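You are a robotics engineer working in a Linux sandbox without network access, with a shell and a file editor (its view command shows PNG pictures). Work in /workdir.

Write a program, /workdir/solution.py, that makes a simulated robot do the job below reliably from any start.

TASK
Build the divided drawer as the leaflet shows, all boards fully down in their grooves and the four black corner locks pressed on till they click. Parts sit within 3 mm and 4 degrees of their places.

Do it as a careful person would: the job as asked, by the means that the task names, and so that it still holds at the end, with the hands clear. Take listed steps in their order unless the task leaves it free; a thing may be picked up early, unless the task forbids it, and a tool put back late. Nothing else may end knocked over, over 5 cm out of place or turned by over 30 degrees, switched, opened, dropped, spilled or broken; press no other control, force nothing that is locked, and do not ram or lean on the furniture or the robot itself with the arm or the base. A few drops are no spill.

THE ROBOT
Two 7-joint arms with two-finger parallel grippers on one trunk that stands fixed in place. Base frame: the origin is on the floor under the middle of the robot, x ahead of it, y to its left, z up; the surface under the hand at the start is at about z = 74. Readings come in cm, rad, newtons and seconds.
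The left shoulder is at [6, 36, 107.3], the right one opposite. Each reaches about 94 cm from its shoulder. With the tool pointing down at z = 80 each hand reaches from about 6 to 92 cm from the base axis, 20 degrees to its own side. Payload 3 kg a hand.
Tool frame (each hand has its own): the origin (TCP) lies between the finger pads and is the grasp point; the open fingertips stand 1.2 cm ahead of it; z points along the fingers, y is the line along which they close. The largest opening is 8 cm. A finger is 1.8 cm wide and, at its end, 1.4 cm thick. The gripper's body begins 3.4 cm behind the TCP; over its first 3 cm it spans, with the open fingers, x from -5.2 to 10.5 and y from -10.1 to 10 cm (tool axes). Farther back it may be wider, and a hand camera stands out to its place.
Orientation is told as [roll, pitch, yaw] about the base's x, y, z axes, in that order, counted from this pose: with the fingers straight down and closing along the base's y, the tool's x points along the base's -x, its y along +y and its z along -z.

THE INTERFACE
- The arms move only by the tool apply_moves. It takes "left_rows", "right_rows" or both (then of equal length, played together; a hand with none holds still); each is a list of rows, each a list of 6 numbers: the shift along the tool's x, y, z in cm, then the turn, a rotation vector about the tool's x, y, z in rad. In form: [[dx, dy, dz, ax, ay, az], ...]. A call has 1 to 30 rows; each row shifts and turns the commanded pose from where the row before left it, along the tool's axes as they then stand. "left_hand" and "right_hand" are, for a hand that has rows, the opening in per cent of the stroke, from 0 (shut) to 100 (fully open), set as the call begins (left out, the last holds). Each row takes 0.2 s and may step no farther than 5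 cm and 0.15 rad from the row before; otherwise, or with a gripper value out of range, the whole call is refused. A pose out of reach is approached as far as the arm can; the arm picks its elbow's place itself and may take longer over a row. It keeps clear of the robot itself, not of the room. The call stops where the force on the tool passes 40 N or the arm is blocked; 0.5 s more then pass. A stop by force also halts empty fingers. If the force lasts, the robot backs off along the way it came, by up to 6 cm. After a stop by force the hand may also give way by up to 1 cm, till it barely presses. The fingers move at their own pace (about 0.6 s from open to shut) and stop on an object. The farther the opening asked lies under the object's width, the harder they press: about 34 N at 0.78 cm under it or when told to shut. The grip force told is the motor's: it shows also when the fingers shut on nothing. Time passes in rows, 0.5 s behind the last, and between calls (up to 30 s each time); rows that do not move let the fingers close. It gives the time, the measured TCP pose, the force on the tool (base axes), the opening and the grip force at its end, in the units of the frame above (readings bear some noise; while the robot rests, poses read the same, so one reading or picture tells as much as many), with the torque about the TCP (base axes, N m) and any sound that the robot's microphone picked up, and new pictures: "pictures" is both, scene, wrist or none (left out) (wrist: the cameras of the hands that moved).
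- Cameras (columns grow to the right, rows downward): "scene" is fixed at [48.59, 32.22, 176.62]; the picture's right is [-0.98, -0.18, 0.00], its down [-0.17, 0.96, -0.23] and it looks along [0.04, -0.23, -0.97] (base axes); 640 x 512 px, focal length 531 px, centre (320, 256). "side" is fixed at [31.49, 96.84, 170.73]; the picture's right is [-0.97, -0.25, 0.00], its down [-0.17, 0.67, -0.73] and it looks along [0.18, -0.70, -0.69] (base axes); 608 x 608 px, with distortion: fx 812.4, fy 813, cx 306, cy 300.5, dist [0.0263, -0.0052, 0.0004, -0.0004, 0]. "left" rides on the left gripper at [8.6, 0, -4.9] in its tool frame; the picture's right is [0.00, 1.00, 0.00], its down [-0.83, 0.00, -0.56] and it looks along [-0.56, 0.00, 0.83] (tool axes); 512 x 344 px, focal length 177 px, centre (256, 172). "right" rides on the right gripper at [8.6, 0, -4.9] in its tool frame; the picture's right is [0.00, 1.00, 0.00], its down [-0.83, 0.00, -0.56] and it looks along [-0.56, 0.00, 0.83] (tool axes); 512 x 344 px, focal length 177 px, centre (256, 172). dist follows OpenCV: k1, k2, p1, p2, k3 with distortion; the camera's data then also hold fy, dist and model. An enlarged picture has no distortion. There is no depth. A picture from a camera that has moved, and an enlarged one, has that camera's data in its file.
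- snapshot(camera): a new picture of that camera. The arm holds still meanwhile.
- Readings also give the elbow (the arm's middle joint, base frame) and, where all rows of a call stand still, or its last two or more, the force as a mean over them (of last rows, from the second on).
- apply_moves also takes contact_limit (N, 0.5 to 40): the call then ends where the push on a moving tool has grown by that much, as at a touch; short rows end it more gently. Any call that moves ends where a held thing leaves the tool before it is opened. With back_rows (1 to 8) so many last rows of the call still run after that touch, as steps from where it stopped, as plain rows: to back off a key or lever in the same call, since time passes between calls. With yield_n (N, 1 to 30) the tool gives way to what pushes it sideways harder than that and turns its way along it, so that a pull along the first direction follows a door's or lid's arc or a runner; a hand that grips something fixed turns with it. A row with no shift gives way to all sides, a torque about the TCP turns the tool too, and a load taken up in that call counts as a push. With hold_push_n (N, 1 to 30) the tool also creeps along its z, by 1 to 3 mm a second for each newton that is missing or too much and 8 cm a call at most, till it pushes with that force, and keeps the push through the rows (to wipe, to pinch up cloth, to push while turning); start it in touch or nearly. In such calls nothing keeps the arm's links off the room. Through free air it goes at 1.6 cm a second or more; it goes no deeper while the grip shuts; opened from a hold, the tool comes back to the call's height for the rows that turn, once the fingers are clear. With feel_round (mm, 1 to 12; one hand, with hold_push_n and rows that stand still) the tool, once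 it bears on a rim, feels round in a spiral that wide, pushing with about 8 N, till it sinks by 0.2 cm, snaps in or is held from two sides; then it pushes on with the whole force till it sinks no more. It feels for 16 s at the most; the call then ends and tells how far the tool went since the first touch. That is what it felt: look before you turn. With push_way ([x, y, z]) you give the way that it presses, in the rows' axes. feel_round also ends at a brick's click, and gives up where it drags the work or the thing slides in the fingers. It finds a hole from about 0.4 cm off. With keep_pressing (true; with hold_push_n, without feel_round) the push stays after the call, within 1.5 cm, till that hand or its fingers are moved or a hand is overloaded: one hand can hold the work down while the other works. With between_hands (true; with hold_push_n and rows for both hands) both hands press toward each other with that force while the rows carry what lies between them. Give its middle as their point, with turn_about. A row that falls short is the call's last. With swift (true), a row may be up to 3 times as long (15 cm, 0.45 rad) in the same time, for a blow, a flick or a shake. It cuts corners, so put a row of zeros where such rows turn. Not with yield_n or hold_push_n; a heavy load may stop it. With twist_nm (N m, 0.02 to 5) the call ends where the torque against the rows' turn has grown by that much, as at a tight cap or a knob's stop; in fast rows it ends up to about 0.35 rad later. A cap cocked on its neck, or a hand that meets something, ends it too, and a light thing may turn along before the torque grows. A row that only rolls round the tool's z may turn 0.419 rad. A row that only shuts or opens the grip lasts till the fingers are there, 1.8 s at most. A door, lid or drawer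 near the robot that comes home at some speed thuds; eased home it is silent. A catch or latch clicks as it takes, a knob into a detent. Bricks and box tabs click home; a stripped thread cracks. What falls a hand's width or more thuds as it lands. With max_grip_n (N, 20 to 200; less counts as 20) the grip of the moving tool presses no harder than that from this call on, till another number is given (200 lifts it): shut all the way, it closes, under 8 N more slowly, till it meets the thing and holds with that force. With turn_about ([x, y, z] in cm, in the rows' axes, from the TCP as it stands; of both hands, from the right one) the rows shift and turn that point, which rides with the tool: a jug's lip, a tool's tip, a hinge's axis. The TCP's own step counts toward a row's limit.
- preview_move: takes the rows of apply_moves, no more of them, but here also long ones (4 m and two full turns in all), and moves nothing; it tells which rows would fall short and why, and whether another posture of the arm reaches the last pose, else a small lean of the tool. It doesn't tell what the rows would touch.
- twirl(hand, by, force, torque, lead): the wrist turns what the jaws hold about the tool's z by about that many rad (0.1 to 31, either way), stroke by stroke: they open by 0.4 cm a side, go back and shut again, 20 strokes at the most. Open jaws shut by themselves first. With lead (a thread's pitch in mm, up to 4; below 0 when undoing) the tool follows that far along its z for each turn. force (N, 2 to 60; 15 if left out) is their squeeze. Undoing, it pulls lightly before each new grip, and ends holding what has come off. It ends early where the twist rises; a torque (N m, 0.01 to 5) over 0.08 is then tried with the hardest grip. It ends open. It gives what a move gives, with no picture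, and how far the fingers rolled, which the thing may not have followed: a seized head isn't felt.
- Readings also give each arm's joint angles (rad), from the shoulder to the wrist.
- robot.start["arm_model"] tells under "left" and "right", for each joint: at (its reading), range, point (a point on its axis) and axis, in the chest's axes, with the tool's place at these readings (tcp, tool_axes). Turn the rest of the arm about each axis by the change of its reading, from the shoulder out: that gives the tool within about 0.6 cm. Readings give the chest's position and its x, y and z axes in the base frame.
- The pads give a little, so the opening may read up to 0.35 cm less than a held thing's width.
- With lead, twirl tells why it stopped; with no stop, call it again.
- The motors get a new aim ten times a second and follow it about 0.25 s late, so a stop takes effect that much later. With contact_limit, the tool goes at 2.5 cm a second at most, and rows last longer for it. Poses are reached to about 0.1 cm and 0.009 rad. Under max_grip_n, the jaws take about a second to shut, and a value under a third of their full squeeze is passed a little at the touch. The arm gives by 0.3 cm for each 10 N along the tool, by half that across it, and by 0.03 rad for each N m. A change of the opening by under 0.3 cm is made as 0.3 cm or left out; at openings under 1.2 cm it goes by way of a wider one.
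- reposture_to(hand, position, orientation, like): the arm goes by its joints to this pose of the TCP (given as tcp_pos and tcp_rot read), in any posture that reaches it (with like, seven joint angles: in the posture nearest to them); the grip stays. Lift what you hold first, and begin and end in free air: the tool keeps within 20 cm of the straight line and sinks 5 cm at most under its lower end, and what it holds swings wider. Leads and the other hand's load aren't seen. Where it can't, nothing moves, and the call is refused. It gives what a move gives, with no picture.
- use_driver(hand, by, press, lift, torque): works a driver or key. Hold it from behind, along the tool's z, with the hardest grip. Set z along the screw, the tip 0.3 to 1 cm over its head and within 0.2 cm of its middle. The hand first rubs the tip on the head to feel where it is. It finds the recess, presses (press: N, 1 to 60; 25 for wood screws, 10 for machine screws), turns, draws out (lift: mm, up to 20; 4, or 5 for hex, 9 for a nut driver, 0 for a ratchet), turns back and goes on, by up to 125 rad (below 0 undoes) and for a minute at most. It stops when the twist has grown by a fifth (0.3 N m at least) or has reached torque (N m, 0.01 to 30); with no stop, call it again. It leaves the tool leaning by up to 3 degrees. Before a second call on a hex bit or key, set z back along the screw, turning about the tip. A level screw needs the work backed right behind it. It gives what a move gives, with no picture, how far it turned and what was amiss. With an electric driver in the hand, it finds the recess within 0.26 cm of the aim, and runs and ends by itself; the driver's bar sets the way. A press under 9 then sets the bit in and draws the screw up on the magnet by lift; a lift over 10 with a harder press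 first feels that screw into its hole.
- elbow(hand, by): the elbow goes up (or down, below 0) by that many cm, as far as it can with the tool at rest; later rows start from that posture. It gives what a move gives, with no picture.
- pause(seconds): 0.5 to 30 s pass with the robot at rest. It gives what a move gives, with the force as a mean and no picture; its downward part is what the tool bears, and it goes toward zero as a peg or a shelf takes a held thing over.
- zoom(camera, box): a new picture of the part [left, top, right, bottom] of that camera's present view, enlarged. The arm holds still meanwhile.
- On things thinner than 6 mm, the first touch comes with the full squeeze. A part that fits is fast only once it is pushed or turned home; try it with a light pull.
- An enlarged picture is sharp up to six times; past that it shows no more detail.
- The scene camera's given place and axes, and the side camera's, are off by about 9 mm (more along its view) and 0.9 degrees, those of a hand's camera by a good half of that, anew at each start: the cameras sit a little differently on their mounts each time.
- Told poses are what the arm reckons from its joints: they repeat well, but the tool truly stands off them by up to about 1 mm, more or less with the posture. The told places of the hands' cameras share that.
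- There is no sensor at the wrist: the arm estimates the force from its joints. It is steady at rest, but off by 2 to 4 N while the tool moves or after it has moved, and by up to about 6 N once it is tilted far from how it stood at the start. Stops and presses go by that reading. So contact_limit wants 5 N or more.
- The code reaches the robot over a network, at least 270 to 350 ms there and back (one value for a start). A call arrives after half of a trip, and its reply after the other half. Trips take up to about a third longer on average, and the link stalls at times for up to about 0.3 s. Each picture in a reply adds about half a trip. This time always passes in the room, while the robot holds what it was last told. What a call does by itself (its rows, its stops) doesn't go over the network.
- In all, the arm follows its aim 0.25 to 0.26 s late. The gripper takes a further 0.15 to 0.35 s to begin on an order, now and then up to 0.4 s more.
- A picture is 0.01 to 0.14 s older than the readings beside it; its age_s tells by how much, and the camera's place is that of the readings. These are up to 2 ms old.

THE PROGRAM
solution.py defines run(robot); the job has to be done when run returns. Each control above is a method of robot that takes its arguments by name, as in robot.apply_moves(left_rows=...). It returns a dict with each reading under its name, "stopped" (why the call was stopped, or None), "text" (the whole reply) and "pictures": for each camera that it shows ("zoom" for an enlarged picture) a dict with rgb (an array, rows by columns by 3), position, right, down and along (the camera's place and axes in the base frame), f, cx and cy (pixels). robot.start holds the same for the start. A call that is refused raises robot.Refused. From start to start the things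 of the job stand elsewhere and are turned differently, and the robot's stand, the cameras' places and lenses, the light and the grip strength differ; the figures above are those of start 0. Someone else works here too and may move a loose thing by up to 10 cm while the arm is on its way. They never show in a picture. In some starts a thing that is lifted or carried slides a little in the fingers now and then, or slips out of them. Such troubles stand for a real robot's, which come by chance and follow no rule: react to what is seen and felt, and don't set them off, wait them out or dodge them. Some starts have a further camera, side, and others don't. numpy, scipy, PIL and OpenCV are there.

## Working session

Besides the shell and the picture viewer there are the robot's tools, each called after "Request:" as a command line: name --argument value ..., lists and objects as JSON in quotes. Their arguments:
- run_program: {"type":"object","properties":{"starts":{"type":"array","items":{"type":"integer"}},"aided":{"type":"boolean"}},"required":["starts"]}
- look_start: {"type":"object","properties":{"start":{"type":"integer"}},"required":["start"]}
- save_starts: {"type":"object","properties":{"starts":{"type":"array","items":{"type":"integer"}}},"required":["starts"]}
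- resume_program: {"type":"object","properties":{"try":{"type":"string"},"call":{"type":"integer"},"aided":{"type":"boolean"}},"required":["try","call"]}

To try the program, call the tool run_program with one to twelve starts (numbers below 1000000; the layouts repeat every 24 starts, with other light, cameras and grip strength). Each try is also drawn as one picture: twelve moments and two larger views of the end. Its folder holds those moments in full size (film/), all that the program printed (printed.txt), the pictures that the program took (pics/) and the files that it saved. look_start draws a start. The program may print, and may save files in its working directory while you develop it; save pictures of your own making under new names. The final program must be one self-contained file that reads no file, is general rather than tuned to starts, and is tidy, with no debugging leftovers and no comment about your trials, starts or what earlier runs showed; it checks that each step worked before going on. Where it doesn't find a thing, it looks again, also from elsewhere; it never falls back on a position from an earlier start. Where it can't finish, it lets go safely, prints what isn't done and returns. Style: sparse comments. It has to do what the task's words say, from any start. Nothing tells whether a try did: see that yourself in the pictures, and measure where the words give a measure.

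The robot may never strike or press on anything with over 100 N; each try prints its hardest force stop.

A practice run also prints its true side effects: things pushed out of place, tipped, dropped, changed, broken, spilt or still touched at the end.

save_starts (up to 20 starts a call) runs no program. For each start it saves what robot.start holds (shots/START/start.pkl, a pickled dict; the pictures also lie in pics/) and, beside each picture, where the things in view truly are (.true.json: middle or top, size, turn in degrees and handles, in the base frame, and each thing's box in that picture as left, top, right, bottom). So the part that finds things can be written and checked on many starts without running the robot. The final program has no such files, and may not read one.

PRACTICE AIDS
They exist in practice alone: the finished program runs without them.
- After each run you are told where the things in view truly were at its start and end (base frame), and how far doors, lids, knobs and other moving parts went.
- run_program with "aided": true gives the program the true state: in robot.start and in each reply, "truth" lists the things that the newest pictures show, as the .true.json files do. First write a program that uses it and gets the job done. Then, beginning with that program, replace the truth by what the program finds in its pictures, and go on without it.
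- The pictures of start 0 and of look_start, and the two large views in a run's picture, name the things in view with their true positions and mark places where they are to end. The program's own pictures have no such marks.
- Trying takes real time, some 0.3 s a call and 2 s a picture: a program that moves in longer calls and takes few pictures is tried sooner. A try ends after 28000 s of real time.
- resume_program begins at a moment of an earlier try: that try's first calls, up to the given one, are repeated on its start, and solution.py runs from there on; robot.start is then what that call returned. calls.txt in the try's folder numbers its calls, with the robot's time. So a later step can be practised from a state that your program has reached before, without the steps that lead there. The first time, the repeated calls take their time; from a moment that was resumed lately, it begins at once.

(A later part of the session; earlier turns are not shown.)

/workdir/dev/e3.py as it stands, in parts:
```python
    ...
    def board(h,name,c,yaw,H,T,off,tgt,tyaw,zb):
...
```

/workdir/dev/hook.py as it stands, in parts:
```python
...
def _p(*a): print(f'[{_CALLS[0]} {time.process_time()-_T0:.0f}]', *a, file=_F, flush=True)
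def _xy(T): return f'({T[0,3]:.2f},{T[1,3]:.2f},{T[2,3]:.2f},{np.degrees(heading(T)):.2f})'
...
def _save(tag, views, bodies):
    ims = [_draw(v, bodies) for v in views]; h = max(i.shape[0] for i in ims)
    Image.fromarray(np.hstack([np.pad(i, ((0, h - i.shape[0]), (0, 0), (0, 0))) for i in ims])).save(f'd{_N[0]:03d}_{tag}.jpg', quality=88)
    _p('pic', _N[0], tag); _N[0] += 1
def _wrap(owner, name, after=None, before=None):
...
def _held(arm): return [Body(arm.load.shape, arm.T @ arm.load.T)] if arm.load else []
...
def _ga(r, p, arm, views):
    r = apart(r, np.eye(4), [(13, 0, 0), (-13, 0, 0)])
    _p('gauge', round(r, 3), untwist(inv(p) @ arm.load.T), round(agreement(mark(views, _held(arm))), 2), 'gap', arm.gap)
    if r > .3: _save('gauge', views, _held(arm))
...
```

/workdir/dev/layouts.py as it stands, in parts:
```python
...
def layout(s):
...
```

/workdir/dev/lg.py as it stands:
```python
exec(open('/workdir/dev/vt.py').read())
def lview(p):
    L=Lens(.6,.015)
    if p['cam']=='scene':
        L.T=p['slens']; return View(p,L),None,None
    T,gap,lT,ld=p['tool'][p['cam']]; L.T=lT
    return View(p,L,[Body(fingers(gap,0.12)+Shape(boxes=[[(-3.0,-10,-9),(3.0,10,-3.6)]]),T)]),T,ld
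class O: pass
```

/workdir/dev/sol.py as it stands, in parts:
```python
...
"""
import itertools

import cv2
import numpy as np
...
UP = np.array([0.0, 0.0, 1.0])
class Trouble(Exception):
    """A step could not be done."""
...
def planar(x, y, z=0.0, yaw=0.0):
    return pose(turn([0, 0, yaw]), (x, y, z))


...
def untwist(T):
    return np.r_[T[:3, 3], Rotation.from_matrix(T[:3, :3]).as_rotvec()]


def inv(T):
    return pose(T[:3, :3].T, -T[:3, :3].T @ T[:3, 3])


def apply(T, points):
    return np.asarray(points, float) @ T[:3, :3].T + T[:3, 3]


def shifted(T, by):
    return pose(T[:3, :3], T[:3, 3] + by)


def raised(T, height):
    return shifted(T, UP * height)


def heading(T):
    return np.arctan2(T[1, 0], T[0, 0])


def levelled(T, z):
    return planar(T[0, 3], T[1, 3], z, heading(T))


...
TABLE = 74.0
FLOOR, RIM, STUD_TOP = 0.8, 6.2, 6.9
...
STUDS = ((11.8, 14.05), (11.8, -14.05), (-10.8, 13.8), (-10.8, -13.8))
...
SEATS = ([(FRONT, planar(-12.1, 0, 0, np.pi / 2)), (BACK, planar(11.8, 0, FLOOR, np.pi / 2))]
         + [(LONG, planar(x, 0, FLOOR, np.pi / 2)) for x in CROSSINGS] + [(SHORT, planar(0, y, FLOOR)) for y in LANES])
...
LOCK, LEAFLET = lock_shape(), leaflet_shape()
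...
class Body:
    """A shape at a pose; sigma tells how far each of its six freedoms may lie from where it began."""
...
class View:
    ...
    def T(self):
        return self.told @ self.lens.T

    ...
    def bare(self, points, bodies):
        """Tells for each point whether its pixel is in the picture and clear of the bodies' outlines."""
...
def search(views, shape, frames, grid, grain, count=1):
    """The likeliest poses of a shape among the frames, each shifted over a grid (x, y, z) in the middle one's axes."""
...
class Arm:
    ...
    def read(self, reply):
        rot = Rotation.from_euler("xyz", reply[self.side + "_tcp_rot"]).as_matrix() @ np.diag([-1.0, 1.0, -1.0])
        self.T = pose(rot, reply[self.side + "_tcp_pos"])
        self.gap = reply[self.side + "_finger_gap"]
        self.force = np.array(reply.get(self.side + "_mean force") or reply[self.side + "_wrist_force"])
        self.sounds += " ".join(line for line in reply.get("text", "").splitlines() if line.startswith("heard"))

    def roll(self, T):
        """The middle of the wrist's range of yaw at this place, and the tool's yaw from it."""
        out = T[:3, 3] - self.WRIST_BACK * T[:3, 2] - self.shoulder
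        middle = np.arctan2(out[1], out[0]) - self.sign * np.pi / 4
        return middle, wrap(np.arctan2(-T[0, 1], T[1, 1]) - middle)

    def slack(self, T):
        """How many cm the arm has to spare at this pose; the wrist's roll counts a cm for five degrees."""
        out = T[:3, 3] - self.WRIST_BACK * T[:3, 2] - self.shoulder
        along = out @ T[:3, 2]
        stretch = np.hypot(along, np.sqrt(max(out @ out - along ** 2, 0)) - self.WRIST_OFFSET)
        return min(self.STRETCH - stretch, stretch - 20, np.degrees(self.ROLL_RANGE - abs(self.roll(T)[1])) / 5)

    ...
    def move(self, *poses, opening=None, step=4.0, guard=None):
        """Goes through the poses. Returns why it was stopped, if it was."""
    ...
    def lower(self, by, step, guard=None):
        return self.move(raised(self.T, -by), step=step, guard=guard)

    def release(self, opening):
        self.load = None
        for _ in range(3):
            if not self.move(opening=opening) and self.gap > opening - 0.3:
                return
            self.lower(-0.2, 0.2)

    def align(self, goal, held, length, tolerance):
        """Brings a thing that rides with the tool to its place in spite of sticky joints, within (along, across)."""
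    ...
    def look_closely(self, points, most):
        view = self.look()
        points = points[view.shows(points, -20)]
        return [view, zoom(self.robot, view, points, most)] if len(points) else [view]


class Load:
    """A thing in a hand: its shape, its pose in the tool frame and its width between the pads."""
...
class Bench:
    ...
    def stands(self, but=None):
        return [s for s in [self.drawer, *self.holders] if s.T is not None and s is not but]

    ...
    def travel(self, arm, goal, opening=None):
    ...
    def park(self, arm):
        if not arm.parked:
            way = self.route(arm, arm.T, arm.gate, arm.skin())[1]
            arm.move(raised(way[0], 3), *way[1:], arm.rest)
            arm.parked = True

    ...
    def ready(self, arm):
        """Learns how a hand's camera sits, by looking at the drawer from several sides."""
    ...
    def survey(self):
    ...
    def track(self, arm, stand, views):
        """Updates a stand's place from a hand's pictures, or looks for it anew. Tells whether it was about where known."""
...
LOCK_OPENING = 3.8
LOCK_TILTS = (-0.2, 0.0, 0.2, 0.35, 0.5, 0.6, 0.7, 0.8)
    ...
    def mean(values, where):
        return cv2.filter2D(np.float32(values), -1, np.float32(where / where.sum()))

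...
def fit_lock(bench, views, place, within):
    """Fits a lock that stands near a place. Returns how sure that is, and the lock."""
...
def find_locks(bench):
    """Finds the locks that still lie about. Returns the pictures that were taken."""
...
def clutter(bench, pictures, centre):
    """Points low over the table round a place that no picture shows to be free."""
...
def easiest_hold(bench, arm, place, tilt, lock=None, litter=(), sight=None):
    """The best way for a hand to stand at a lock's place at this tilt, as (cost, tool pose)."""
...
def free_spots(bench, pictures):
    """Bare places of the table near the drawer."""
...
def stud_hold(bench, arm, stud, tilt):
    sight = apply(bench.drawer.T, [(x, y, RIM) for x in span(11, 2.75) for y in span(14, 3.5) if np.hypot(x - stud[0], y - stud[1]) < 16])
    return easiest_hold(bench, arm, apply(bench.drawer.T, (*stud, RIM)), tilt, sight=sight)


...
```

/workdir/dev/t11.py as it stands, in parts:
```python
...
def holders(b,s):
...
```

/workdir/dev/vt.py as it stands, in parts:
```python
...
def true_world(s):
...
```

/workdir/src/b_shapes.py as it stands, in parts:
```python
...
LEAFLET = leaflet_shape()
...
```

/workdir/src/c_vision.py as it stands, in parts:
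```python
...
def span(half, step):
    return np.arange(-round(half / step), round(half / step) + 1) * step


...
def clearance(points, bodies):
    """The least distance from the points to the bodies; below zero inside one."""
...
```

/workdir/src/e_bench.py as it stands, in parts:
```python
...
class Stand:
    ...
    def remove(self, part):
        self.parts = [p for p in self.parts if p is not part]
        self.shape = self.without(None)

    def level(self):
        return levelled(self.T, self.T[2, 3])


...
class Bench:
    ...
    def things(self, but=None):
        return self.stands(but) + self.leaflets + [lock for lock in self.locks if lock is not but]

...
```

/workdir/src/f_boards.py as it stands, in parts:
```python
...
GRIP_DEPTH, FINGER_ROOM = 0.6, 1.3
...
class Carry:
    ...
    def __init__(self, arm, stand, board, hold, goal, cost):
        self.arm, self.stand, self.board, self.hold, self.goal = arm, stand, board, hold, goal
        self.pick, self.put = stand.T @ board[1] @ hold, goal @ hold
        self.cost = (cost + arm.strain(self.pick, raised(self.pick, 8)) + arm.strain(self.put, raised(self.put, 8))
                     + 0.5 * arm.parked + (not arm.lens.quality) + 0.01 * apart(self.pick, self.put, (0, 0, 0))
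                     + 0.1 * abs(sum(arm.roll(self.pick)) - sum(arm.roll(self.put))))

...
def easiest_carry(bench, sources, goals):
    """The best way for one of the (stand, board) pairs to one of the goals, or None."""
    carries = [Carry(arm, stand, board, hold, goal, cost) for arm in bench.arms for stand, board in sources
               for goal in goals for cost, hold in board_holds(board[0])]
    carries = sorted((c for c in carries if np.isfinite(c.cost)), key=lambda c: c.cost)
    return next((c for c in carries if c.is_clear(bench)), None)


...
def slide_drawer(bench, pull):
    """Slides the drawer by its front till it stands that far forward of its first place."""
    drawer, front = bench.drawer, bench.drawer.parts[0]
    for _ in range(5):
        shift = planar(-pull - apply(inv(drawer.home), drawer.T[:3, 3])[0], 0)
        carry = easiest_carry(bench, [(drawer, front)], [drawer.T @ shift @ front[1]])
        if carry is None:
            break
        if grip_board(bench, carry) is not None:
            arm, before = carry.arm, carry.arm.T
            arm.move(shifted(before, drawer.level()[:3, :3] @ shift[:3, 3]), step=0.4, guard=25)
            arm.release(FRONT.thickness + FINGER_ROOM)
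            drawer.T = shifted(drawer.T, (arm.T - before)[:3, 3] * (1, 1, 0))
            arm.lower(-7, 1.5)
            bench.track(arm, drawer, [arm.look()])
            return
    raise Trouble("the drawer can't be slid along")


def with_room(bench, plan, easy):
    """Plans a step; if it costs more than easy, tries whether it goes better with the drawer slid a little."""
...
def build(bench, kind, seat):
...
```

```bash
cd /workdir; cat src/g_*.py src/h_*.py; cat dev/hook.py
```

```text
# ---------------------------------------------------------------- locks

LOCK_OPENING = 3.8
LOCK_TILTS = (-0.2, 0.0, 0.2, 0.35, 0.5, 0.6, 0.7, 0.8)


def table_like(colour):
    """Tells for colours, given as shares of the table's, whether they may be the table in light or shade."""
    bright = colour.mean(-1)
    return (np.ptp(colour, axis=-1) < 0.22 * bright + 0.03) & (bright > 0.3) & (bright < 1.45)


def dark_spots(bench, view):
    """Places on the table that may be locks, the likeliest first."""
    centre, axis = bench.drawer.T[:2, 3], span(55, 0.25)
    grid = np.stack(np.meshgrid(centre[0] + axis, centre[1] + axis, [TABLE + 0.65], indexing="ij"), -1)[:, :, 0]
    colour = view.sample(view.project(grid)[0], view.rgb) / bench.table(view)
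    bright, bare = colour.mean(-1), view.bare(grid, bench.stands() + bench.leaflets + bench.locked)
    plain = table_like(colour) & bare
    dx, dy = np.meshgrid(span(2.75, 0.25), span(2.75, 0.25))
    radius, sector = np.hypot(dx, dy), np.arctan2(dy, dx) // (np.pi / 4) % 8

    def mean(values, where):
        return cv2.filter2D(np.float32(values), -1, np.float32(where / where.sum()))

    core, ring = (radius > 0.4) & (radius < 1.0), (radius > 1.7) & (radius < 2.7)
    beside = [(mean(bright * bare, ring & (sector == k)) + 0.1) / (mean(bare, ring & (sector == k)) + 0.1) for k in range(8)]
    darkness = 1 - mean(bright, core) / np.maximum(np.sort(beside, axis=0)[1], 0.05)
    score = darkness * (mean(plain, ring) / (mean(bare, ring) + 0.1)) ** 2
    score *= (mean(bare, core) > 0.4) & (mean(np.ptp(colour, axis=-1), core) < 0.15) & (grid[..., 0] > 20)
    score /= 1 + (np.linalg.norm(grid[..., :2] - centre, axis=-1) / 55) ** 4
    peaks = (score >= ndimage.maximum_filter(score, 11)) & (score > 0.08)
    return grid[peaks][np.argsort(-score[peaks])] - 0.65 * UP


def fit_lock(bench, views, place, within):
    """Fits a lock that stands near a place. Returns how sure that is, and the lock."""
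    view, others = views[-1], bench.stands() + bench.leaflets
    T = search([view], LOCK, [planar(*place)], (span(within, 0.15), span(within, 0.15), [0]), 0.15)[0]
    lock = Body(LOCK, T, [0.5, 0.5, 0.02, 0.002, 0.002, 0.002])
    score = fit(views, [lock], others, reach=(0.3, 0.2, 0.15, 0.1))
    lock.sigma = None
    circle = np.array([(np.cos(a), np.sin(a), 0) for a in np.arange(24) * np.pi / 12])
    inside, outside = (apply(lock.T, circle * radius + 0.65 * UP) for radius in (0.8, 2.2))
    inside, outside = inside[view.bare(inside, others)], outside[view.bare(outside, others)]
    if min(len(inside), len(outside)) < 6:
        return 0.0, lock
    inside, outside = (view.sample(view.project(p)[0], view.rgb) + 1.0 for p in (inside, outside))
    colour = np.percentile(inside, 40, axis=0) / np.percentile(outside, 70, axis=0)
    return score * (colour.mean() < 0.72) * (np.ptp(colour) < 0.25), lock


def views_round_drawer(bench):
    yield bench.clear_scene()
    for y, x in itertools.product((-26, 0, 26), (16, -14)):
        place = apply(bench.drawer.T, (x, y, 0))
        for arm in bench.nearest_arms(place):
            bench.ready(arm)
            view = bench.overlook(arm, place[None], 36)
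            if view is not None:
                yield view
                break


def find_locks(bench):
    """Finds the locks that still lie about. Returns the pictures that were taken."""
    wanted = len(STUDS) - len(bench.locked)
    bench.locks, pictures = [], []
    for view in views_round_drawer(bench):
        pictures.append(view)
        spots = [p for p in dark_spots(bench, view) if np.linalg.norm(view.T[:3, 3] - p) < 0.35 * view.f]
        for spot in spots[:12 if view.camera == "scene" else 6]:
            if all(np.linalg.norm(spot - other.T[:3, 3]) > 1.8 for other in bench.locks):
                score, lock = fit_lock(bench, [zoom(bench.robot, view, spot + 0.65 * UP, 5.0)], spot, 1.0)
                if score > 0.3 and all(apart(lock.T, other.T, (0, 0, 0)) > 2 for other in bench.locks):
                    bench.locks.append(lock)
                if len(bench.locks) == wanted:
                    return pictures
    if not bench.locks:
        raise Trouble("a lock isn't to be seen")
    return pictures


def clutter(bench, pictures, centre):
    """Points low over the table round a place that no picture shows to be free."""
    points = np.array(list(itertools.product(centre[0] + span(15, 1), centre[1] + span(15, 1), TABLE + np.array([1.0, 3.0, 5.0]))))
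    free, seen = np.zeros((2, len(points)), bool)
    for view in pictures:
        known = view.bare(points, bench.things())
        colour = view.sample(view.project(points)[0], cv2.blur(view.rgb, (3, 3))) / bench.table(view)
        free |= known & (np.ptp(colour, axis=1) < 0.3 * colour.mean(1) + 0.05)
        seen |= known
    return points[seen & ~free]


def lock_hold(yaw, tilt):
    """The tool in a lock's frame, with the fingertips just clear of what the lock stands on."""
    T = tool_pose((0, 0, 0.75), yaw, tilt)
    return shifted(T, -T[:3, 2] * (1.2 * np.cos(tilt) + 0.9 * abs(np.sin(tilt)) - 0.58) / np.cos(tilt))


def easiest_hold(bench, arm, place, tilt, lock=None, litter=(), sight=None):
    """The best way for a hand to stand at a lock's place at this tilt, as (cost, tool pose)."""
    options = []
    for yaw in np.arange(48) * np.pi / 24:
        T = planar(*place) @ lock_hold(yaw, tilt)
        cost = arm.strain(T, raised(T, 6)) + 0.1 * abs(arm.roll(T)[1])
        options.append((cost + (0 if sight is None else 2 - 2 * arm.sees(raised(T, 1.5), sight)), T))
    best, hand = (np.inf, None), fingers(LOCK_OPENING)
    for cost, T in sorted(options, key=lambda option: option[0]):
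        if cost >= best[0]:
            break
        room = clearance(apply(T, PALM.skin()), bench.things(lock))
        room = min(room, 0.3 + clearance(apply(T, hand.skin()), bench.things(lock if sight is None else bench.drawer)))
        cost += 3 * max(0, 1.2 - room) + 15 * max(0, 0.5 - room) if room > 0.1 else np.inf
        if len(litter):
            cost += 2 * max(0, 1.5 - clearance(litter, [Body(PALM + hand, T)]))
        if cost < best[0]:
            best = cost, T
    return best


def free_spots(bench, pictures):
    """Bare places of the table near the drawer."""
    spots = []
    for x, y in itertools.product(span(20, 2), span(22, 2)):
        patch = apply(bench.drawer.T, [(x + dx, y + dy, 0.05) for dx in span(2.5, 1.25) for dy in span(2.5, 1.25)])
        if clearance(patch + UP * 0.3, bench.things()) > 0.3 and any(
                table_like(view.sample(view.project(patch)[0], view.rgb) / bench.table(view)).all()
                and view.bare(patch, bench.things()).all() for view in pictures):
            spots.append(np.r_[patch[:, :2].mean(0), TABLE])
    return spots


def stud_hold(bench, arm, stud, tilt):
    sight = apply(bench.drawer.T, [(x, y, RIM) for x in span(11, 2.75) for y in span(14, 3.5) if np.hypot(x - stud[0], y - stud[1]) < 16])
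    return easiest_hold(bench, arm, apply(bench.drawer.T, (*stud, RIM)), tilt, sight=sight)


def plan_lock(bench, pictures, studs):
    """Chooses (arm, lock, grasp, stud or None, put). With no stud the lock is set down for the other hand."""
    ways = list(itertools.product(bench.arms, LOCK_TILTS))
    litter = {lock: clutter(bench, pictures, lock.T[:3, 3]) for lock in bench.locks}
    grasps = {(way, lock): easiest_hold(bench, way[0], lock.T[:3, 3], way[1], lock, litter[lock]) for way in ways for lock in bench.locks}
    puts = {(way, stud): stud_hold(bench, *way[:1], stud, way[1]) for way in ways for stud in studs}

    def effort(way):
        return 2 * abs(way[1] - 0.2) + 0.5 * way[0].parked + (way[0].quality is None)

    for stud in sorted(studs, key=lambda s: -min(puts[way, s][0] for way in ways)):
        cost, way, lock = min(((grasps[way, lock][0] + puts[way, stud][0] + effort(way), way, lock)
                               for way in ways for lock in bench.locks), key=lambda plan: plan[0])
        if cost < 14:
            return way[0], lock, grasps[way, lock][1], stud, puts[way, stud][1]
        relays = []
        second = min(ways, key=lambda way: puts[way, stud][0] + effort(way))
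        for spot in sorted(free_spots(bench, pictures), key=lambda p: max(np.linalg.norm(a.shoulder - p) for a in bench.arms))[:6]:
            onward = puts[second, stud][0] + easiest_hold(bench, second[0], spot, second[1])[0]
            for first in ways:
                fetch, source = min(((grasps[first, lock][0], lock) for lock in bench.locks), key=lambda g: g[0])
                if np.isfinite(fetch + onward):
                    down, T = easiest_hold(bench, first[0], spot, first[1], source)
                    relays.append((fetch + down + onward + effort(first) + 3, first, source, T))
        relay = min(relays, key=lambda plan: plan[0], default=(np.inf,))
        if relay[0] < cost:
            return relay[1][0], relay[2], grasps[relay[1], relay[2]][1], None, relay[3]
        if np.isfinite(cost):
            return way[0], lock, grasps[way, lock][1], stud, puts[way, stud][1]
    raise Trouble("no hand can bring a lock to its stud")


def take_lock(bench, arm, lock, grasp):
    """Picks a lock up, if it still lies where it was seen."""
    bench.ready(arm)
    bench.travel(arm, raised(grasp, 6), LOCK_OPENING)
    score, found = fit_lock(bench, arm.look_closely(apply(lock.T, [0.6 * UP]), 2.5), lock.T[:3, 3], 1.2)
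    if score < 0.45 * arm.quality:
        return False
    grasp = shifted(grasp, found.T[:3, 3] - lock.T[:3, 3])
    arm.move(raised(grasp, 2.2), step=1.5)
    arm.align(raised(grasp, 2.2), np.eye(4), 0, (0.06, 0.1))
    if not arm.lower(arm.T[2, 3] - grasp[2, 3], 0.4, guard=8):
        held = inv(arm.T) @ planar(*found.T[:3, 3], sum(arm.roll(arm.T)))
        arm.move(opening=0)
        if abs(arm.gap - 2 * LOCK_RADIUS + 0.15) < 0.3:
            arm.load = Load(LOCK, shifted(held, (0, -held[1, 3], 0)), 2 * LOCK_RADIUS - 0.15)
            bench.locks.remove(lock)
            arm.lower(-2, 1.0)
            return True
        arm.release(LOCK_OPENING)
    arm.lower(-6, 2.0)
    return False


def set_down(bench, arm, put):
    bench.travel(arm, raised(put, 2.5))
    arm.lower(3.0, 0.4, guard=7)
    bench.locks.append(Body(LOCK, levelled(arm.T @ arm.load.T, TABLE)))
    arm.release(LOCK_OPENING)
    arm.lower(-6, 2.0)


def press_lock(bench, arm, stud, put):
    drawer = bench.drawer
    yaw = heading(put @ arm.load.T) - heading(drawer.T)
    rise = STUD_TOP - RIM + 0.7
    for _ in range(8):
        seat = planar(*stud, RIM, yaw)
        bench.travel(arm, raised(drawer.T @ seat @ inv(arm.load.T), rise))
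        views = arm.look_closely(apply(drawer.T, [(*stud, RIM + 1)]), 2.0)
        if not bench.track(arm, drawer, views):
            continue
        goal = levelled(drawer.T, drawer.T[2, 3]) @ seat @ inv(arm.load.T)
        arm.align(raised(goal, rise), arm.load.T, 0, (0.05, 0.05))
        arm.sounds = ""
        arm.lower(rise + 0.2, 0.25, guard=8)
        for _ in range(6):
            if "snap" in arm.sounds or arm.force[2] > 30 or arm.lower(0.25, 0.15, guard=30):
                break
        arm.lower(-0.03 * max(arm.force[2], 0), 0.3)
        if "snap" in arm.sounds:
            arm.release(LOCK_OPENING)
            arm.lower(-5, 1.5)
            bench.locked.append(Body(LOCK, drawer.T @ seat))
            return
        arm.lower(arm.T[2, 3] - goal[2, 3] - rise, 0.5)
    raise Trouble("a lock doesn't click onto its stud")


def fit_locks(bench):
    studs, pictures = list(STUDS), find_locks(bench)
    for _ in range(20):
        if not studs:
            return
        if not bench.locks:
            pictures = find_locks(bench)
        arm, lock, grasp, stud, put = plan_lock(bench, pictures, studs)
        if not take_lock(bench, arm, lock, grasp):
            pictures = find_locks(bench)
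        elif stud is None:
            set_down(bench, arm, put)
        else:
            press_lock(bench, arm, stud, put)
            studs.remove(stud)
    raise Trouble("the locks can't be picked up")


def run(robot):
    bench = Bench(robot)
    try:
        bench.survey()
        for kind, seat in SEATS:
            build(bench, kind, seat)
        fit_locks(bench)
    except Trouble as trouble:
        print("Not done:", trouble)
    for arm in bench.arms:
        bench.park(arm)


# ======================= dev hooks
import pickle, time, traceback, functools
from PIL import Image
np.set_printoptions(precision=3, suppress=True, linewidth=200)
_LOG = []; _N = [0]; _B = [None]; _T0 = time.process_time(); _CALLS = [0]
_F = open('trace.txt', 'w')
def _p(*a): print(f'[{_CALLS[0]} {time.process_time()-_T0:.0f}]', *a, file=_F, flush=True)
def _xy(T): return f'({T[0,3]:.2f},{T[1,3]:.2f},{T[2,3]:.2f},{np.degrees(heading(T)):.2f})'
def _draw(view, bodies, k=1):
    im = np.ascontiguousarray(cv2.resize(view.rgb, None, fx=k, fy=k, interpolation=cv2.INTER_CUBIC))
    for m in mark([view], bodies):
        uv = m.place()[0]; s = m.support(max(0.8, view.f / 600))
        for p, w in zip(uv, s):
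            cv2.circle(im, (int(round((p[0] + .5) * k * 16 - 8)), int(round((p[1] + .5) * k * 16 - 8))), 16, (0, 255, 0) if w > .4 else (255, 0, 0), -1, cv2.LINE_AA, 4)
    return im
def _save(tag, views, bodies):
    ims = [_draw(v, bodies) for v in views]; h = max(i.shape[0] for i in ims)
    Image.fromarray(np.hstack([np.pad(i, ((0, h - i.shape[0]), (0, 0), (0, 0))) for i in ims])).save(f'd{_N[0]:03d}_{tag}.jpg', quality=88)
    _p('pic', _N[0], tag); _N[0] += 1
def _wrap(owner, name, after=None, before=None):
    f = owner[name] if isinstance(owner, dict) else getattr(owner, name)
    def g(*a, **k):
        pre = before(*a, **k) if before else None
        r = f(*a, **k)
        if after:
            try: after(r, pre, *a, **k)
            except Exception: traceback.print_exc()
        return r
    if isinstance(owner, dict): owner[name] = g
    else: setattr(owner, name, g)
_G = globals()
class _Rob:
    def __init__(s, r): s.r = r; s.start = r.start; s.Refused = r.Refused
    def __getattr__(s, n):
        def f(**k):
            _CALLS[0] += 1
            r = getattr(s.r, n)(**k)
            for c, p in (r.get('pictures') or {}).items():
                _LOG.append(dict(p, cam=k.get('camera', c), call=_CALLS[0], tool={a.side: (a.T.copy(), a.gap, a.lens.T.copy(), a.load and a.load.T.copy()) for a in _B[0].arms},
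                                 stands=[x.T for x in [_B[0].drawer, *_B[0].holders]], slens=_B[0].lens.T.copy(), truth=r.get('truth')))
            h = [l for l in r.get('text', '').splitlines() if l.startswith('heard')]
            if (r.get('stopped') and 'as was asked' not in r['stopped']) or h: _p('  !', n, r.get('stopped'), h, {x: r[x] for x in r if 'wrist_force' in x and x.split('_')[0] + '_rows' in k})
            return r
        return f
_wrap(Bench, '__init__', lambda r, p, s, robot: _B.__setitem__(0, s))
def _held(arm): return [Body(arm.load.shape, arm.T @ arm.load.T)] if arm.load else []
_wrap(Bench, 'find', lambda r, p, s, st, views=(): _p('find', st.name, _xy(st.T)))
_wrap(Bench, 'find_leaflets', lambda r, p, s, v: (_p('leaflets', [_xy(b.T) for b in s.leaflets]), _save('survey', v[:3], s.things())))
_wrap(Bench, 'ready', lambda r, p, s, arm: r and (_p('ready', arm.side, len(r), round(arm.quality, 2), untwist(arm.lens.T), _xy(s.drawer.T)), _save('cal', r, s.stands())))
def _tr(r, p, s, arm, st, views):
    _p('track', st.name, r, untwist(inv(p) @ st.T), round(agreement(mark(views, [st], _held(arm) + s.stands(st))) / arm.quality, 2)); _save('track', views, s.stands() + _held(arm))
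_wrap(Bench, 'track', _tr, lambda s, arm, st, views: st.T.copy())
_AL = [None]
def _miss(s):
    goal, held, L, lst = _AL[0]; e = apply(inv(goal @ held) @ s.T @ held, [(L / 2, 0, 0), (-L / 2, 0, 0)]) - [(L / 2, 0, 0), (-L / 2, 0, 0)]
    lst.append('%d/%d,%d' % tuple(np.rint(100 * np.array([e[0, 0], e[0, 1], e[1, 1]]))))
def _a0(s, goal, held, L, tol): _AL[0] = (goal, held, L, []); _miss(s)
def _a1(r, p, s, *a): _p('align', round(r, 2), ' '.join(_AL[0][3]), 'slack', round(s.slack(s.T), 1)); _AL[0] = None
_wrap(Arm, 'align', _a1, _a0)
def _mv(r, p, s, *a, **k):
    if _AL[0]: _miss(s)
    if k.get('guard'): _p('guarded', round(a[-1][2, 3] - p[2, 3], 2), 'went', (s.T[:3, 3] - p[:3, 3]), 'z', s.T[2, 3], 'F', s.force, 'gap', s.gap, 'STOP' if r else '')
_wrap(Arm, 'move', _mv, lambda s, *a, **k: s.T.copy())
0 and _wrap(Arm, 'lower', lambda r, p, s, by, step, guard=None: guard and _p('lower', round(by, 2), 'went', (s.T[:3, 3] - p[:3, 3]), 'z', s.T[2, 3], 'F', s.force, 'gap', s.gap), lambda s, *a, **k: s.T.copy())
_wrap(_G, 'choose_board', lambda r, p, b, kind, seat: _p('PLAN', kind.name, r[0].side, 'holder', b.holders.index(r[1]), 'slot', r[2][1][1, 3], 'hold', r[3][:3, 3], 'tilt', round(float(np.arcsin(r[3][2, 0])), 2), 'camx', round(r[3][0, 0]),
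      'slack', round(r[0].slack(r[1].T @ r[2][1] @ r[3]), 1), round(r[0].slack(b.drawer.T @ r[4] @ r[3]), 1)))
def _ga(r, p, arm, views):
    r = apart(r, np.eye(4), [(13, 0, 0), (-13, 0, 0)])
    _p('gauge', round(r, 3), untwist(inv(p) @ arm.load.T), round(agreement(mark(views, _held(arm))), 2), 'gap', arm.gap)
    if r > .3: _save('gauge', views, _held(arm))
_wrap(_G, 'gauge_board', _ga, lambda arm, views: arm.load.T.copy())
def _fl(r, p, b, views, place, within):
    _p('fit_lock', np.array(place), round(r[0], 2), _xy(r[1].T)); _save('lock', views, [r[1]])
_wrap(_G, 'fit_lock', _fl)
_wrap(_G, 'dark_spots', lambda r, p, b, v: _p('spots', v.camera, r[:10, :2].round(1).tolist()))
_wrap(_G, 'plan_lock', lambda r, p, *a: _p('PLAN lock', r[0].side, _xy(r[1].T), 'grasp', _xy(r[2]), 'tilt', round(float(np.arcsin(-np.linalg.norm(r[2][:2, 2]))), 2), 'stud', r[3], _xy(r[4]), 'slack', round(r[0].slack(r[2]), 1), round(r[0].slack(r[4]), 1)))
_run = run
def run(robot):
    try: _run(_Rob(robot))
    except Exception: traceback.print_exc(file=__import__('sys').stdout)
    pickle.dump(_LOG, open('log.pkl', 'wb'))
    _p('END')
```

```bash
cd /workdir; python3 - <<'EOF'
import re
s=open('src/g_locks.py').read()
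s=s.replace("view.bare(grid, bench.stands() + bench.leaflets + bench.locked)","view.bare(grid, bench.stands() + bench.leaflets)")
s=s.replace("T = search([view], LOCK, [planar(*place)]","T = search([view], LOCK.shape, [planar(*place)]")
s=s.replace("lock = Body(LOCK, T, [0.5,","lock = Body(LOCK.shape, T, [0.5,")
s=s.replace('''def find_locks(bench):
    """Finds the locks that still lie about. Returns the pictures that were taken."""
    wanted = len(STUDS) - len(bench.locked)
''','''def find_locks(bench, wanted):
    """Finds the locks that still lie about. Returns the pictures that were taken."""
''')
i=s.index('def plan_lock')
s=s[:i]+'''class Fetch:
    """A way to bring a lock to a stud. With no stud it is set down, to be taken up in another way."""

    def __init__(self, cost, arm, lock, grasp, put, stud=None):
        self.cost, self.arm, self.lock, self.grasp, self.put, self.stud = cost, arm, lock, grasp, put, stud


def easiest_fetch(bench, pictures, studs):
    """The best way to get on with the stud that is hardest to reach, or None."""
    ways = list(itertools.product(bench.arms, LOCK_TILTS))
    litter = {lock: clutter(bench, pictures, lock.T[:3, 3]) for lock in bench.locks}
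    grasps = {(way, lock): easiest_hold(bench, way[0], lock.T[:3, 3], way[1], lock, litter[lock])
              for way in ways for lock in bench.locks}
    puts = {(way, stud): stud_hold(bench, way[0], stud, way[1]) for way in ways for stud in studs}
    effort = {(arm, tilt): 2 * abs(tilt - 0.2) + 0.5 * arm.parked + (not arm.lens.quality) for arm, tilt in ways}

    def relays(stud):
        second = min(ways, key=lambda way: puts[way, stud][0] + effort[way])
        spots = sorted(free_spots(bench, pictures), key=lambda p: max(np.linalg.norm(a.shoulder - p) for a in bench.arms))
        for spot in spots[:6]:
            onward = puts[second, stud][0] + easiest_hold(bench, second[0], spot, second[1])[0]
            for first in ways:
                lock = min(bench.locks, key=lambda other: grasps[first, other][0])
                cost, grasp = grasps[first, lock]
                if np.isfinite(cost + onward):
                    down, put = easiest_hold(bench, first[0], spot, first[1], lock)
                    yield Fetch(cost + down + onward + effort[first] + 3, first[0], lock, grasp, put)

    for stud in sorted(studs, key=lambda s: -min(puts[way, s][0] for way in ways)):
        direct = (Fetch(grasps[way, lock][0] + puts[way, stud][0] + effort[way], way[0], lock, grasps[way, lock][1],
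                        puts[way, stud][1], stud) for way in ways for lock in bench.locks)
        best = min(direct, key=lambda fetch: fetch.cost)
        if best.cost > EASY_FETCH:
            best = min([best, *relays(stud)], key=lambda fetch: fetch.cost)
        if np.isfinite(best.cost):
            return best
    return None


def take_lock(bench, arm, lock, grasp):
    """Picks a lock up, if it still lies where it was seen."""
    bench.ready(arm)
    bench.travel(arm, raised(grasp, 6), LOCK_OPENING)
    score, found = fit_lock(bench, arm.look_closely(apply(lock.T, [0.6 * UP]), 2.5), lock.T[:3, 3], 1.2)
    if score < 0.45 * arm.lens.quality:
        return False
    grasp = shifted(grasp, found.T[:3, 3] - lock.T[:3, 3])
    arm.move(raised(grasp, 2.2), step=1.5)
    arm.align(raised(grasp, 2.2), np.eye(4), 0, (0.06, 0.1))
    if not arm.lower(arm.T[2, 3] - grasp[2, 3], 0.4, guard=8):
        held = inv(arm.T) @ planar(*found.T[:3, 3], sum(arm.roll(arm.T)))
        arm.move(opening=0)
        if abs(arm.gap - LOCK.thickness + 0.15) < 0.3:
            arm.load = Load(LOCK, shifted(held, (0, -held[1, 3], 0)), arm.T)
            bench.locks.remove(lock)
            arm.lower(-2, 1.0)
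            return True
        arm.release(LOCK_OPENING)
    arm.lower(-6, 2.0)
    return False


def set_down(bench, arm, put):
    bench.travel(arm, raised(put, 2.5))
    arm.lower(3.0, 0.4, guard=7)
    bench.locks.append(Body(LOCK.shape, levelled(arm.T @ arm.load.T, TABLE)))
    arm.release(LOCK_OPENING)
    arm.lower(-6, 2.0)


def press_lock(bench, arm, stud, put):
    """Presses the held lock onto a stud. Tells whether it clicked; if not, it is still held."""
    drawer, rise = bench.drawer, STUD_TOP - RIM + 0.7
    seat = planar(*stud, RIM, heading(put @ arm.load.T) - heading(drawer.T))
    presses = 0
    for _ in range(6):
        bench.travel(arm, raised(drawer.T @ seat @ inv(arm.load.T), rise))
        views = arm.look_closely(apply(drawer.T, [(*stud, RIM + 1)]), 2.0)
        if not bench.track(arm, drawer, views):
            continue
        goal = drawer.level() @ seat @ inv(arm.load.T)
        arm.align(raised(goal, rise), arm.load.T, 0, (0.05, 0.05))
        arm.sounds = ""
        arm.lower(rise + 0.2, 0.25, guard=8)
        for _ in range(10):
            if "snap" in arm.sounds or arm.force[2] > 35 or arm.lower(0.25, 0.15):
                break
        arm.lower(-0.03 * max(arm.force[2], 0), 0.3)
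        if "snap" in arm.sounds:
            arm.release(LOCK_OPENING)
            arm.lower(-5, 1.5)
            drawer.add(LOCK, planar(*stud, RIM))
            return True
        arm.lower(arm.T[2, 3] - goal[2, 3] - rise, 0.5)
        presses += 1
        if presses == 2:
            break
    return False


def fit_locks(bench):
    studs = list(STUDS)
    for _ in range(20):
        if not bench.locks:
            pictures = find_locks(bench, len(studs))
        fetch = with_room(bench, lambda: easiest_fetch(bench, pictures, studs), EASY_FETCH)
        if fetch is None:
            raise Trouble("no hand can bring a lock to its stud")
        arm = fetch.arm
        try:
            if not take_lock(bench, arm, fetch.lock, fetch.grasp):
                bench.locks = []
            elif fetch.stud is None:
                set_down(bench, arm, fetch.put)
            elif press_lock(bench, arm, fetch.stud, fetch.put):
                studs.remove(fetch.stud)
            else:
                set_down(bench, arm, arm.load.origin)
        except Lost:
            arm.release(LOCK_OPENING)
            bench.locks = []
        if not studs:
            return
    raise Trouble("the locks don't click onto their studs")


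'''
s=s.replace("LOCK_OPENING = 3.8\n","LOCK_OPENING, EASY_FETCH = 3.8, 14\n")
open('src/g_locks.py','w').write(s)

s=open('src/f_boards.py').read()
s=s.replace('''    for _ in range(5):
        shift = planar(-pull - apply(inv(drawer.home), drawer.T[:3, 3])[0], 0)
        carry''','''    for _ in range(5):
        shift = planar(-pull - apply(inv(drawer.home), drawer.T[:3, 3])[0], 0)
        if abs(shift[0, 3]) < 1:
            return
        carry''')
open('src/f_boards.py','w').write(s)

open('src/h_run.py','w').write('''# ---------------------------------------------------------------- the job

def put_back(bench, arm):
    """Brings what a hand holds to where it was taken, and lets it go on touching."""
    opening = arm.load.kind.thickness + FINGER_ROOM
    bench.travel(arm, raised(arm.load.origin, 3))
    arm.lower(3.5, 0.4, guard=7)
    arm.release(opening)
    arm.lower(-7, 1.5)


def run(robot):
    bench = Bench(robot)
    try:
        bench.survey()
        for kind, seat in SEATS:
            build(bench, kind, seat)
        slide_drawer(bench, 0.0)
        fit_locks(bench)
        slide_drawer(bench, 0.0)
    except (Trouble, robot.Refused) as trouble:
        missing = Counter([kind.name for kind, _ in SEATS] + [LOCK.name] * len(STUDS))
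        missing -= Counter(kind.name for kind, _ in bench.drawer.parts)
        print(f"Not done: {trouble}. Parts not fitted: {dict(missing)}")
    for arm in sorted(bench.arms, key=lambda a: a.load is None):
        try:
            if arm.load:
                put_back(bench, arm)
            bench.park(arm)
        except (Trouble, robot.Refused) as trouble:
            print(f"The {arm.side} hand isn't clear: {trouble}")
''')
s=open('src/a_geom.py').read()
s=s.replace("import itertools\n","import itertools\nfrom collections import Counter\n")
open('src/a_geom.py','w').write(s)

s=open('dev/hook.py').read()
s=s.replace("def _held(arm): return [Body(arm.load.shape, arm.T @ arm.load.T)] if arm.load else []","def _held(arm): return arm.held()")
s=s.replace("arm.quality","arm.lens.quality")
i=s.index("_wrap(_G, 'choose_board'"); j=s.index("def _ga(")
s=s[:i]+'''def _gb0(b, c): _p('PLAN', c.board[0].name, c.arm.side, c.stand.name, 'slot', c.board[1][:2, 3], 'hold', c.hold[:3, 3], 'tilt', round(float(np.arcsin(c.hold[2, 0])), 2), 'camx', round(c.hold[0, 0]), 'slack', round(c.arm.slack(c.pick), 1), round(c.arm.slack(c.put), 1), 'cost', round(c.cost, 1))
_wrap(_G, 'grip_board', lambda r, p, b, c: _p('grip', None if r is None else r[:3, 3], 'gap', c.arm.gap), _gb0)
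_wrap(_G, 'slide_drawer', lambda r, p, b, pull: _p('slid', pull, untwist(inv(b.drawer.home) @ b.drawer.T)))
def _ib(r, p, b, arm, kind, seat):
    _p('INSPECT', kind.name, 'down' if r is seat else untwist(inv(seat) @ r)); _save('inspect', [_LV[0]], [b.drawer, Body(kind.shape, b.drawer.T @ r)])
_LV = [None]
_wrap(Arm, 'look', lambda r, p, s: _LV.__setitem__(0, r))
_wrap(_G, 'inspect_board', _ib)
'''+s[j:]
i=s.index("_wrap(_G, 'plan_lock'"); j=s.index("_run = run")
s=s[:i]+'''_wrap(_G, 'easiest_fetch', lambda r, p, *a: _p('PLAN lock', *((r.arm.side, _xy(r.lock.T), 'grasp', _xy(r.grasp), 'tilt', round(float(np.arcsin(r.grasp[2, 0])), 2), 'stud', r.stud, _xy(r.put), 'slack', round(r.arm.slack(r.grasp), 1), round(r.arm.slack(r.put), 1), 'cost', round(r.cost, 1)) if r else ('none',))))
_wrap(_G, 'take_lock', lambda r, p, b, arm, *a: _p('take_lock', r, arm.gap))
_wrap(_G, 'press_lock', lambda r, p, b, arm, *a: _p('press_lock', r))
'''+s[j:]
s=s.replace("    if k.get('guard'): _p(","    if k.get('guard') or k.get('step') == 0.15: _p(")
open('dev/hook.py','w').write(s)
EOF
dev/build.sh hook.py; python3 -m pyflakes dev/sol.py 2>&1 | head; cat dev/plan.py
```

```text
1593 solution.py
python3.13: No module named pyflakes
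exec(open('/workdir/dev/t11.py').read().replace("__name__=='__main__'","0"))
LF=pickle.load(open('dev/lf.pkl','rb'))
def world(s):
    r=O(); r.start=pickle.load(open(f'shots/{s}/start.pkl','rb')); b=Bench(r); b.drawer.T=true_world(s)[0]; holders(b,s); D=b.drawer.T
    for h,y in zip(b.holders,(25,-25)):
        if h.T is None: h.T=D@planar(0,y)
    b.leaflets=[Body(LEAFLET,levelled(LF[s][1][0],74) if LF[s][1] else D@planar(32,0))]
    T=layout(s)[2]
    b.true_locks=[Body(LOCK,planar(*t['centre'][:2],74)) for t in T if t['name']=='corner lock']
    b.valves=np.array([apply(D,(x+dx,y+dy,z)) for x in (10.5,18) for y in (-42,-48) for dx in (-1.3,0,1.3) for dy in (-1.7,0,1.7) for z in (1,3,5)])
    for a in b.arms: a.quality=.7; a.parked=True
    return b
def clutter(bench,pictures,centre): return bench.valves
def free_spots(bench, pictures):
    spots=[]
    for x, y in itertools.product(span(20, 2), span(22, 2)):
        patch = apply(bench.drawer.T, [(x + dx, y + dy, 0.05) for dx in span(2.5, 1.25) for dy in span(2.5, 1.25)])
        if clearance(patch + UP * 0.3, bench.things()) > 0.3: spots.append(np.r_[patch[:, :2].mean(0), TABLE])
    return spots
def use(b,arm):
    for a in b.arms: a.parked=a is not arm
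if __name__=='__main__':
  for s in eval(sys.argv[1]):
    b=world(s); out=[]; t0=time.time()
    for kind,seat in SEATS:
        try:
            arm,holder,board,hold,place=choose_board(b,kind,seat); use(b,arm)
            off=-hold[0,3]*np.sign(-hold[0,0]); 
            out.append(f"{arm.side[0]}{off:.1f}/{np.arcsin(abs(hold[2,0]))*np.sign(hold[2,0]):.2f}({min(arm.slack(holder.T@board[1]@hold),arm.slack(b.drawer.T@place@hold)):.0f})")
        except Trouble:
            out.append('FAIL-'+kind.name); holder,board=[(h,x) for h in b.holders for x in h.boards if x[0] is kind][0]
        holder.stock(x for x in holder.boards if x is not board); b.drawer.stock(b.drawer.boards+[(kind,seat)])
    print(s,' '.join(out))
    b.locks=list(b.true_locks); studs=list(STUDS); out=[]
    for _ in range(8):
        if not studs: break
        try: arm,lock,grasp,stud,put=plan_lock(b,[],studs)
        except Trouble: out.append('FAIL %s %s'%([apply(inv(b.drawer.T),l.T[:3,3])[:2].round().tolist() for l in b.locks],studs)); break
        use(b,arm); b.locks.remove(lock)
        out.append(f"{arm.side[0]}{apply(inv(b.drawer.T),lock.T[:3,3])[:2].round().astype(int).tolist()}>{'relay' if stud is None else STUDS.index(stud)} t{np.arcsin(grasp[2,0]):.2f}({arm.slack(grasp):.0f},{arm.slack(put):.0f})")
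        if stud is None: b.locks.append(Body(LOCK,levelled(put@inv(grasp)@lock.T,74)))
        else: studs.remove(stud)
    print('   ',' '.join(out),round(time.time()-t0))
```

```bash
cd /workdir; cat dev/t11.py | head -40; cat > dev/plan.py <<'EOF'
exec(open('/workdir/dev/t11.py').read().replace("__name__=='__main__'","0"))
LF=pickle.load(open('dev/lf.pkl','rb'))
def world(s):
    r=O(); r.start=pickle.load(open(f'shots/{s}/start.pkl','rb')); b=Bench(r); b.drawer.T=true_world(s)[0]; holders(b,s); D=b.drawer.T; b.drawer.home=D.copy()
    for h,y in zip(b.holders,(25,-25)):
        if h.T is None: h.T=D@planar(0,y)
    b.leaflets=[Body(LEAFLET,levelled(LF[s][1][0],74) if LF[s][1] else D@planar(32,0))]
    T=layout(s)[2]
    b.true_locks=[Body(LOCK.shape,planar(*t['centre'][:2],74)) for t in T if t['name']=='corner lock']
    b.valves=np.array([apply(D,(x+dx,y+dy,z)) for x in (10.5,18) for y in (-42,-48) for dx in (-1.3,0,1.3) for dy in (-1.7,0,1.7) for z in (1,3,5)])
    for a in b.arms: a.lens.quality=.7; a.parked=True
    return b
def clutter(bench,pictures,centre): return bench.valves
def free_spots(bench, pictures):
    spots=[]
    for x, y in itertools.product(span(20, 2), span(22, 2)):
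        patch = apply(bench.drawer.T, [(x + dx, y + dy, 0.05) for dx in span(2.5, 1.25) for dy in span(2.5, 1.25)])
        if clearance(patch + UP * 0.3, bench.things()) > 0.3: spots.append(np.r_[patch[:, :2].mean(0), TABLE])
    return spots
def use(b,arm):
    for a in b.arms: a.parked=a is not arm
out=[]
def slide_drawer(b,pull):
    out.append(f'SLIDE{pull}'); b.drawer.T=b.drawer.home@planar(-pull,0)
if __name__=='__main__':
  for s in eval(sys.argv[1]):
    b=world(s); out=[]; t0=time.time()
    for kind,seat in SEATS:
        sources = [(holder, board) for holder in b.holders for board in holder.parts if board[0] is kind]
        seats = [seat, seat @ planar(0, 0, 0, np.pi)][:1 + kind.reversible]
        c = with_room(b, lambda: easiest_carry(b, sources, [b.drawer.T @ T for T in seats]), 6)
        if c:
            use(b,c.arm); hold=c.hold; holder,board=c.stand,c.board
            off=-hold[0,3]*np.sign(-hold[0,0]); 
            out.append(f"{c.arm.side[0]}{off:.1f}/{np.arcsin(abs(hold[2,0]))*np.sign(hold[2,0]):.2f}({min(c.arm.slack(c.pick),c.arm.slack(c.put)):.0f})")
        else:
            out.append('FAIL-'+kind.name); holder,board=sources[0]
        holder.remove(board); b.drawer.add(kind,seat)
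    print(s,' '.join(out)); b.drawer.T=b.drawer.home.copy()
    b.locks=list(b.true_locks); studs=list(STUDS); out=[]
    for _ in range(8):
        if not studs: break
        f=with_room(b,lambda: easiest_fetch(b,[],studs),EASY_FETCH)
        if f is None: out.append('FAIL %s %s'%([apply(inv(b.drawer.T),l.T[:3,3])[:2].round().tolist() for l in b.locks],studs)); break
        arm,lock,grasp,stud,put=f.arm,f.lock,f.grasp,f.stud,f.put
        use(b,arm); b.locks.remove(lock)
        out.append(f"{arm.side[0]}{apply(inv(b.drawer.T),lock.T[:3,3])[:2].round().astype(int).tolist()}>{'relay' if stud is None else STUDS.index(stud)} t{np.arcsin(grasp[2,0]):.2f}({arm.slack(grasp):.1f},{arm.slack(put):.1f}) c{f.cost:.0f}")
        if stud is None: b.locks.append(Body(LOCK.shape,levelled(put@inv(grasp)@lock.T,74)))
        else: studs.remove(stud); b.drawer.add(LOCK,planar(*stud,RIM))
    print('   ',' '.join(out),round(time.time()-t0),flush=True)
EOF
timeout 200 python3 dev/plan.py "[0]"
```

```text
exec(open('/workdir/dev/lg.py').read())
import json,os
class FB(Bench):
    def __init__(s):
        s.drawer=Stand('drawer',BASE); s.holders=[Stand("holder", holder_shape(*h), [(kind, planar(0, y, SHELF)) for kind, y in h[0]]) for h in HOLDERS]
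        s.leaflets,s.locks,s.locked=[],[],[]; s.table_colour=None
def holders(b,s):
    O_,a,T=layout(s)
    for t in T:
        if 'holder' in t['name']:
            h=b.holders['narrow' in t['name']]
            key=[u for u in T if u['name']==('long divider' if 'narrow' in t['name'] else 'drawer front') and np.hypot(*(np.array(u['centre'][:2])-t['centre'][:2]))<9]
            P=planar(*t['centre'][:2],74,np.radians(t['yaw']+90))
            if key and apply(inv(P),key[0]['centre'])[1]<0: P=P@planar(0,0,0,np.pi)
            h.T=P
if __name__=='__main__':
  for s in list(range(24))+[32,36,46,60]+list(range(1000,1008)):
    st=pickle.load(open(f'shots/{s}/start.pkl','rb')); b=FB(); b.drawer.T=true_world(s)[0]; holders(b,s)
    lens=Lens(1,.02); v=View(st['pictures']['scene'],lens)
    q=calibrate([v],Body(BASE,b.drawer.T),lens)
    if q<.3: lens.T=np.eye(4)
    t=time.time(); sp=dark_spots(b,v); dt=time.time()-t
    tr=[t['centre'] for t in json.load(open(f'shots/{s}/pics/000_scene.true.json'))['things'] if t['name']=='corner lock']
    rk=[]
    for c in tr:
        d=np.linalg.norm(sp[:,:2]-c[:2],axis=1); rk.append(int(np.flatnonzero(d<(1.5 if q>.3 else 3))[0]) if (d<(1.5 if q>.3 else 3)).any() else None)
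    print(s,round(q,2),len(sp),rk,round(dt,1))
0 l4.9/0.33(6) l4.9/0.33(7) l4.7/0.33(12) l4.7/0.15(9) l4.7/0.33(8) l3.3/0.33(10) l3.3/0.33(7) l3.3/0.33(4)
    l[-17, -25]>1 t0.20(12.1,4.6) c1 r[19, -32]>0 t0.35(8.6,4.6) c2 r[8, -36]>2 t0.20(23.9,12.6) c1 r[17, -17]>3 t0.00(12.4,15.7) c3 16
```

```bash
cd /workdir; (nohup python3 dev/plan.py "range(24)" > dev/plan.out 2>&1 &)
```

```text
(no output)
```

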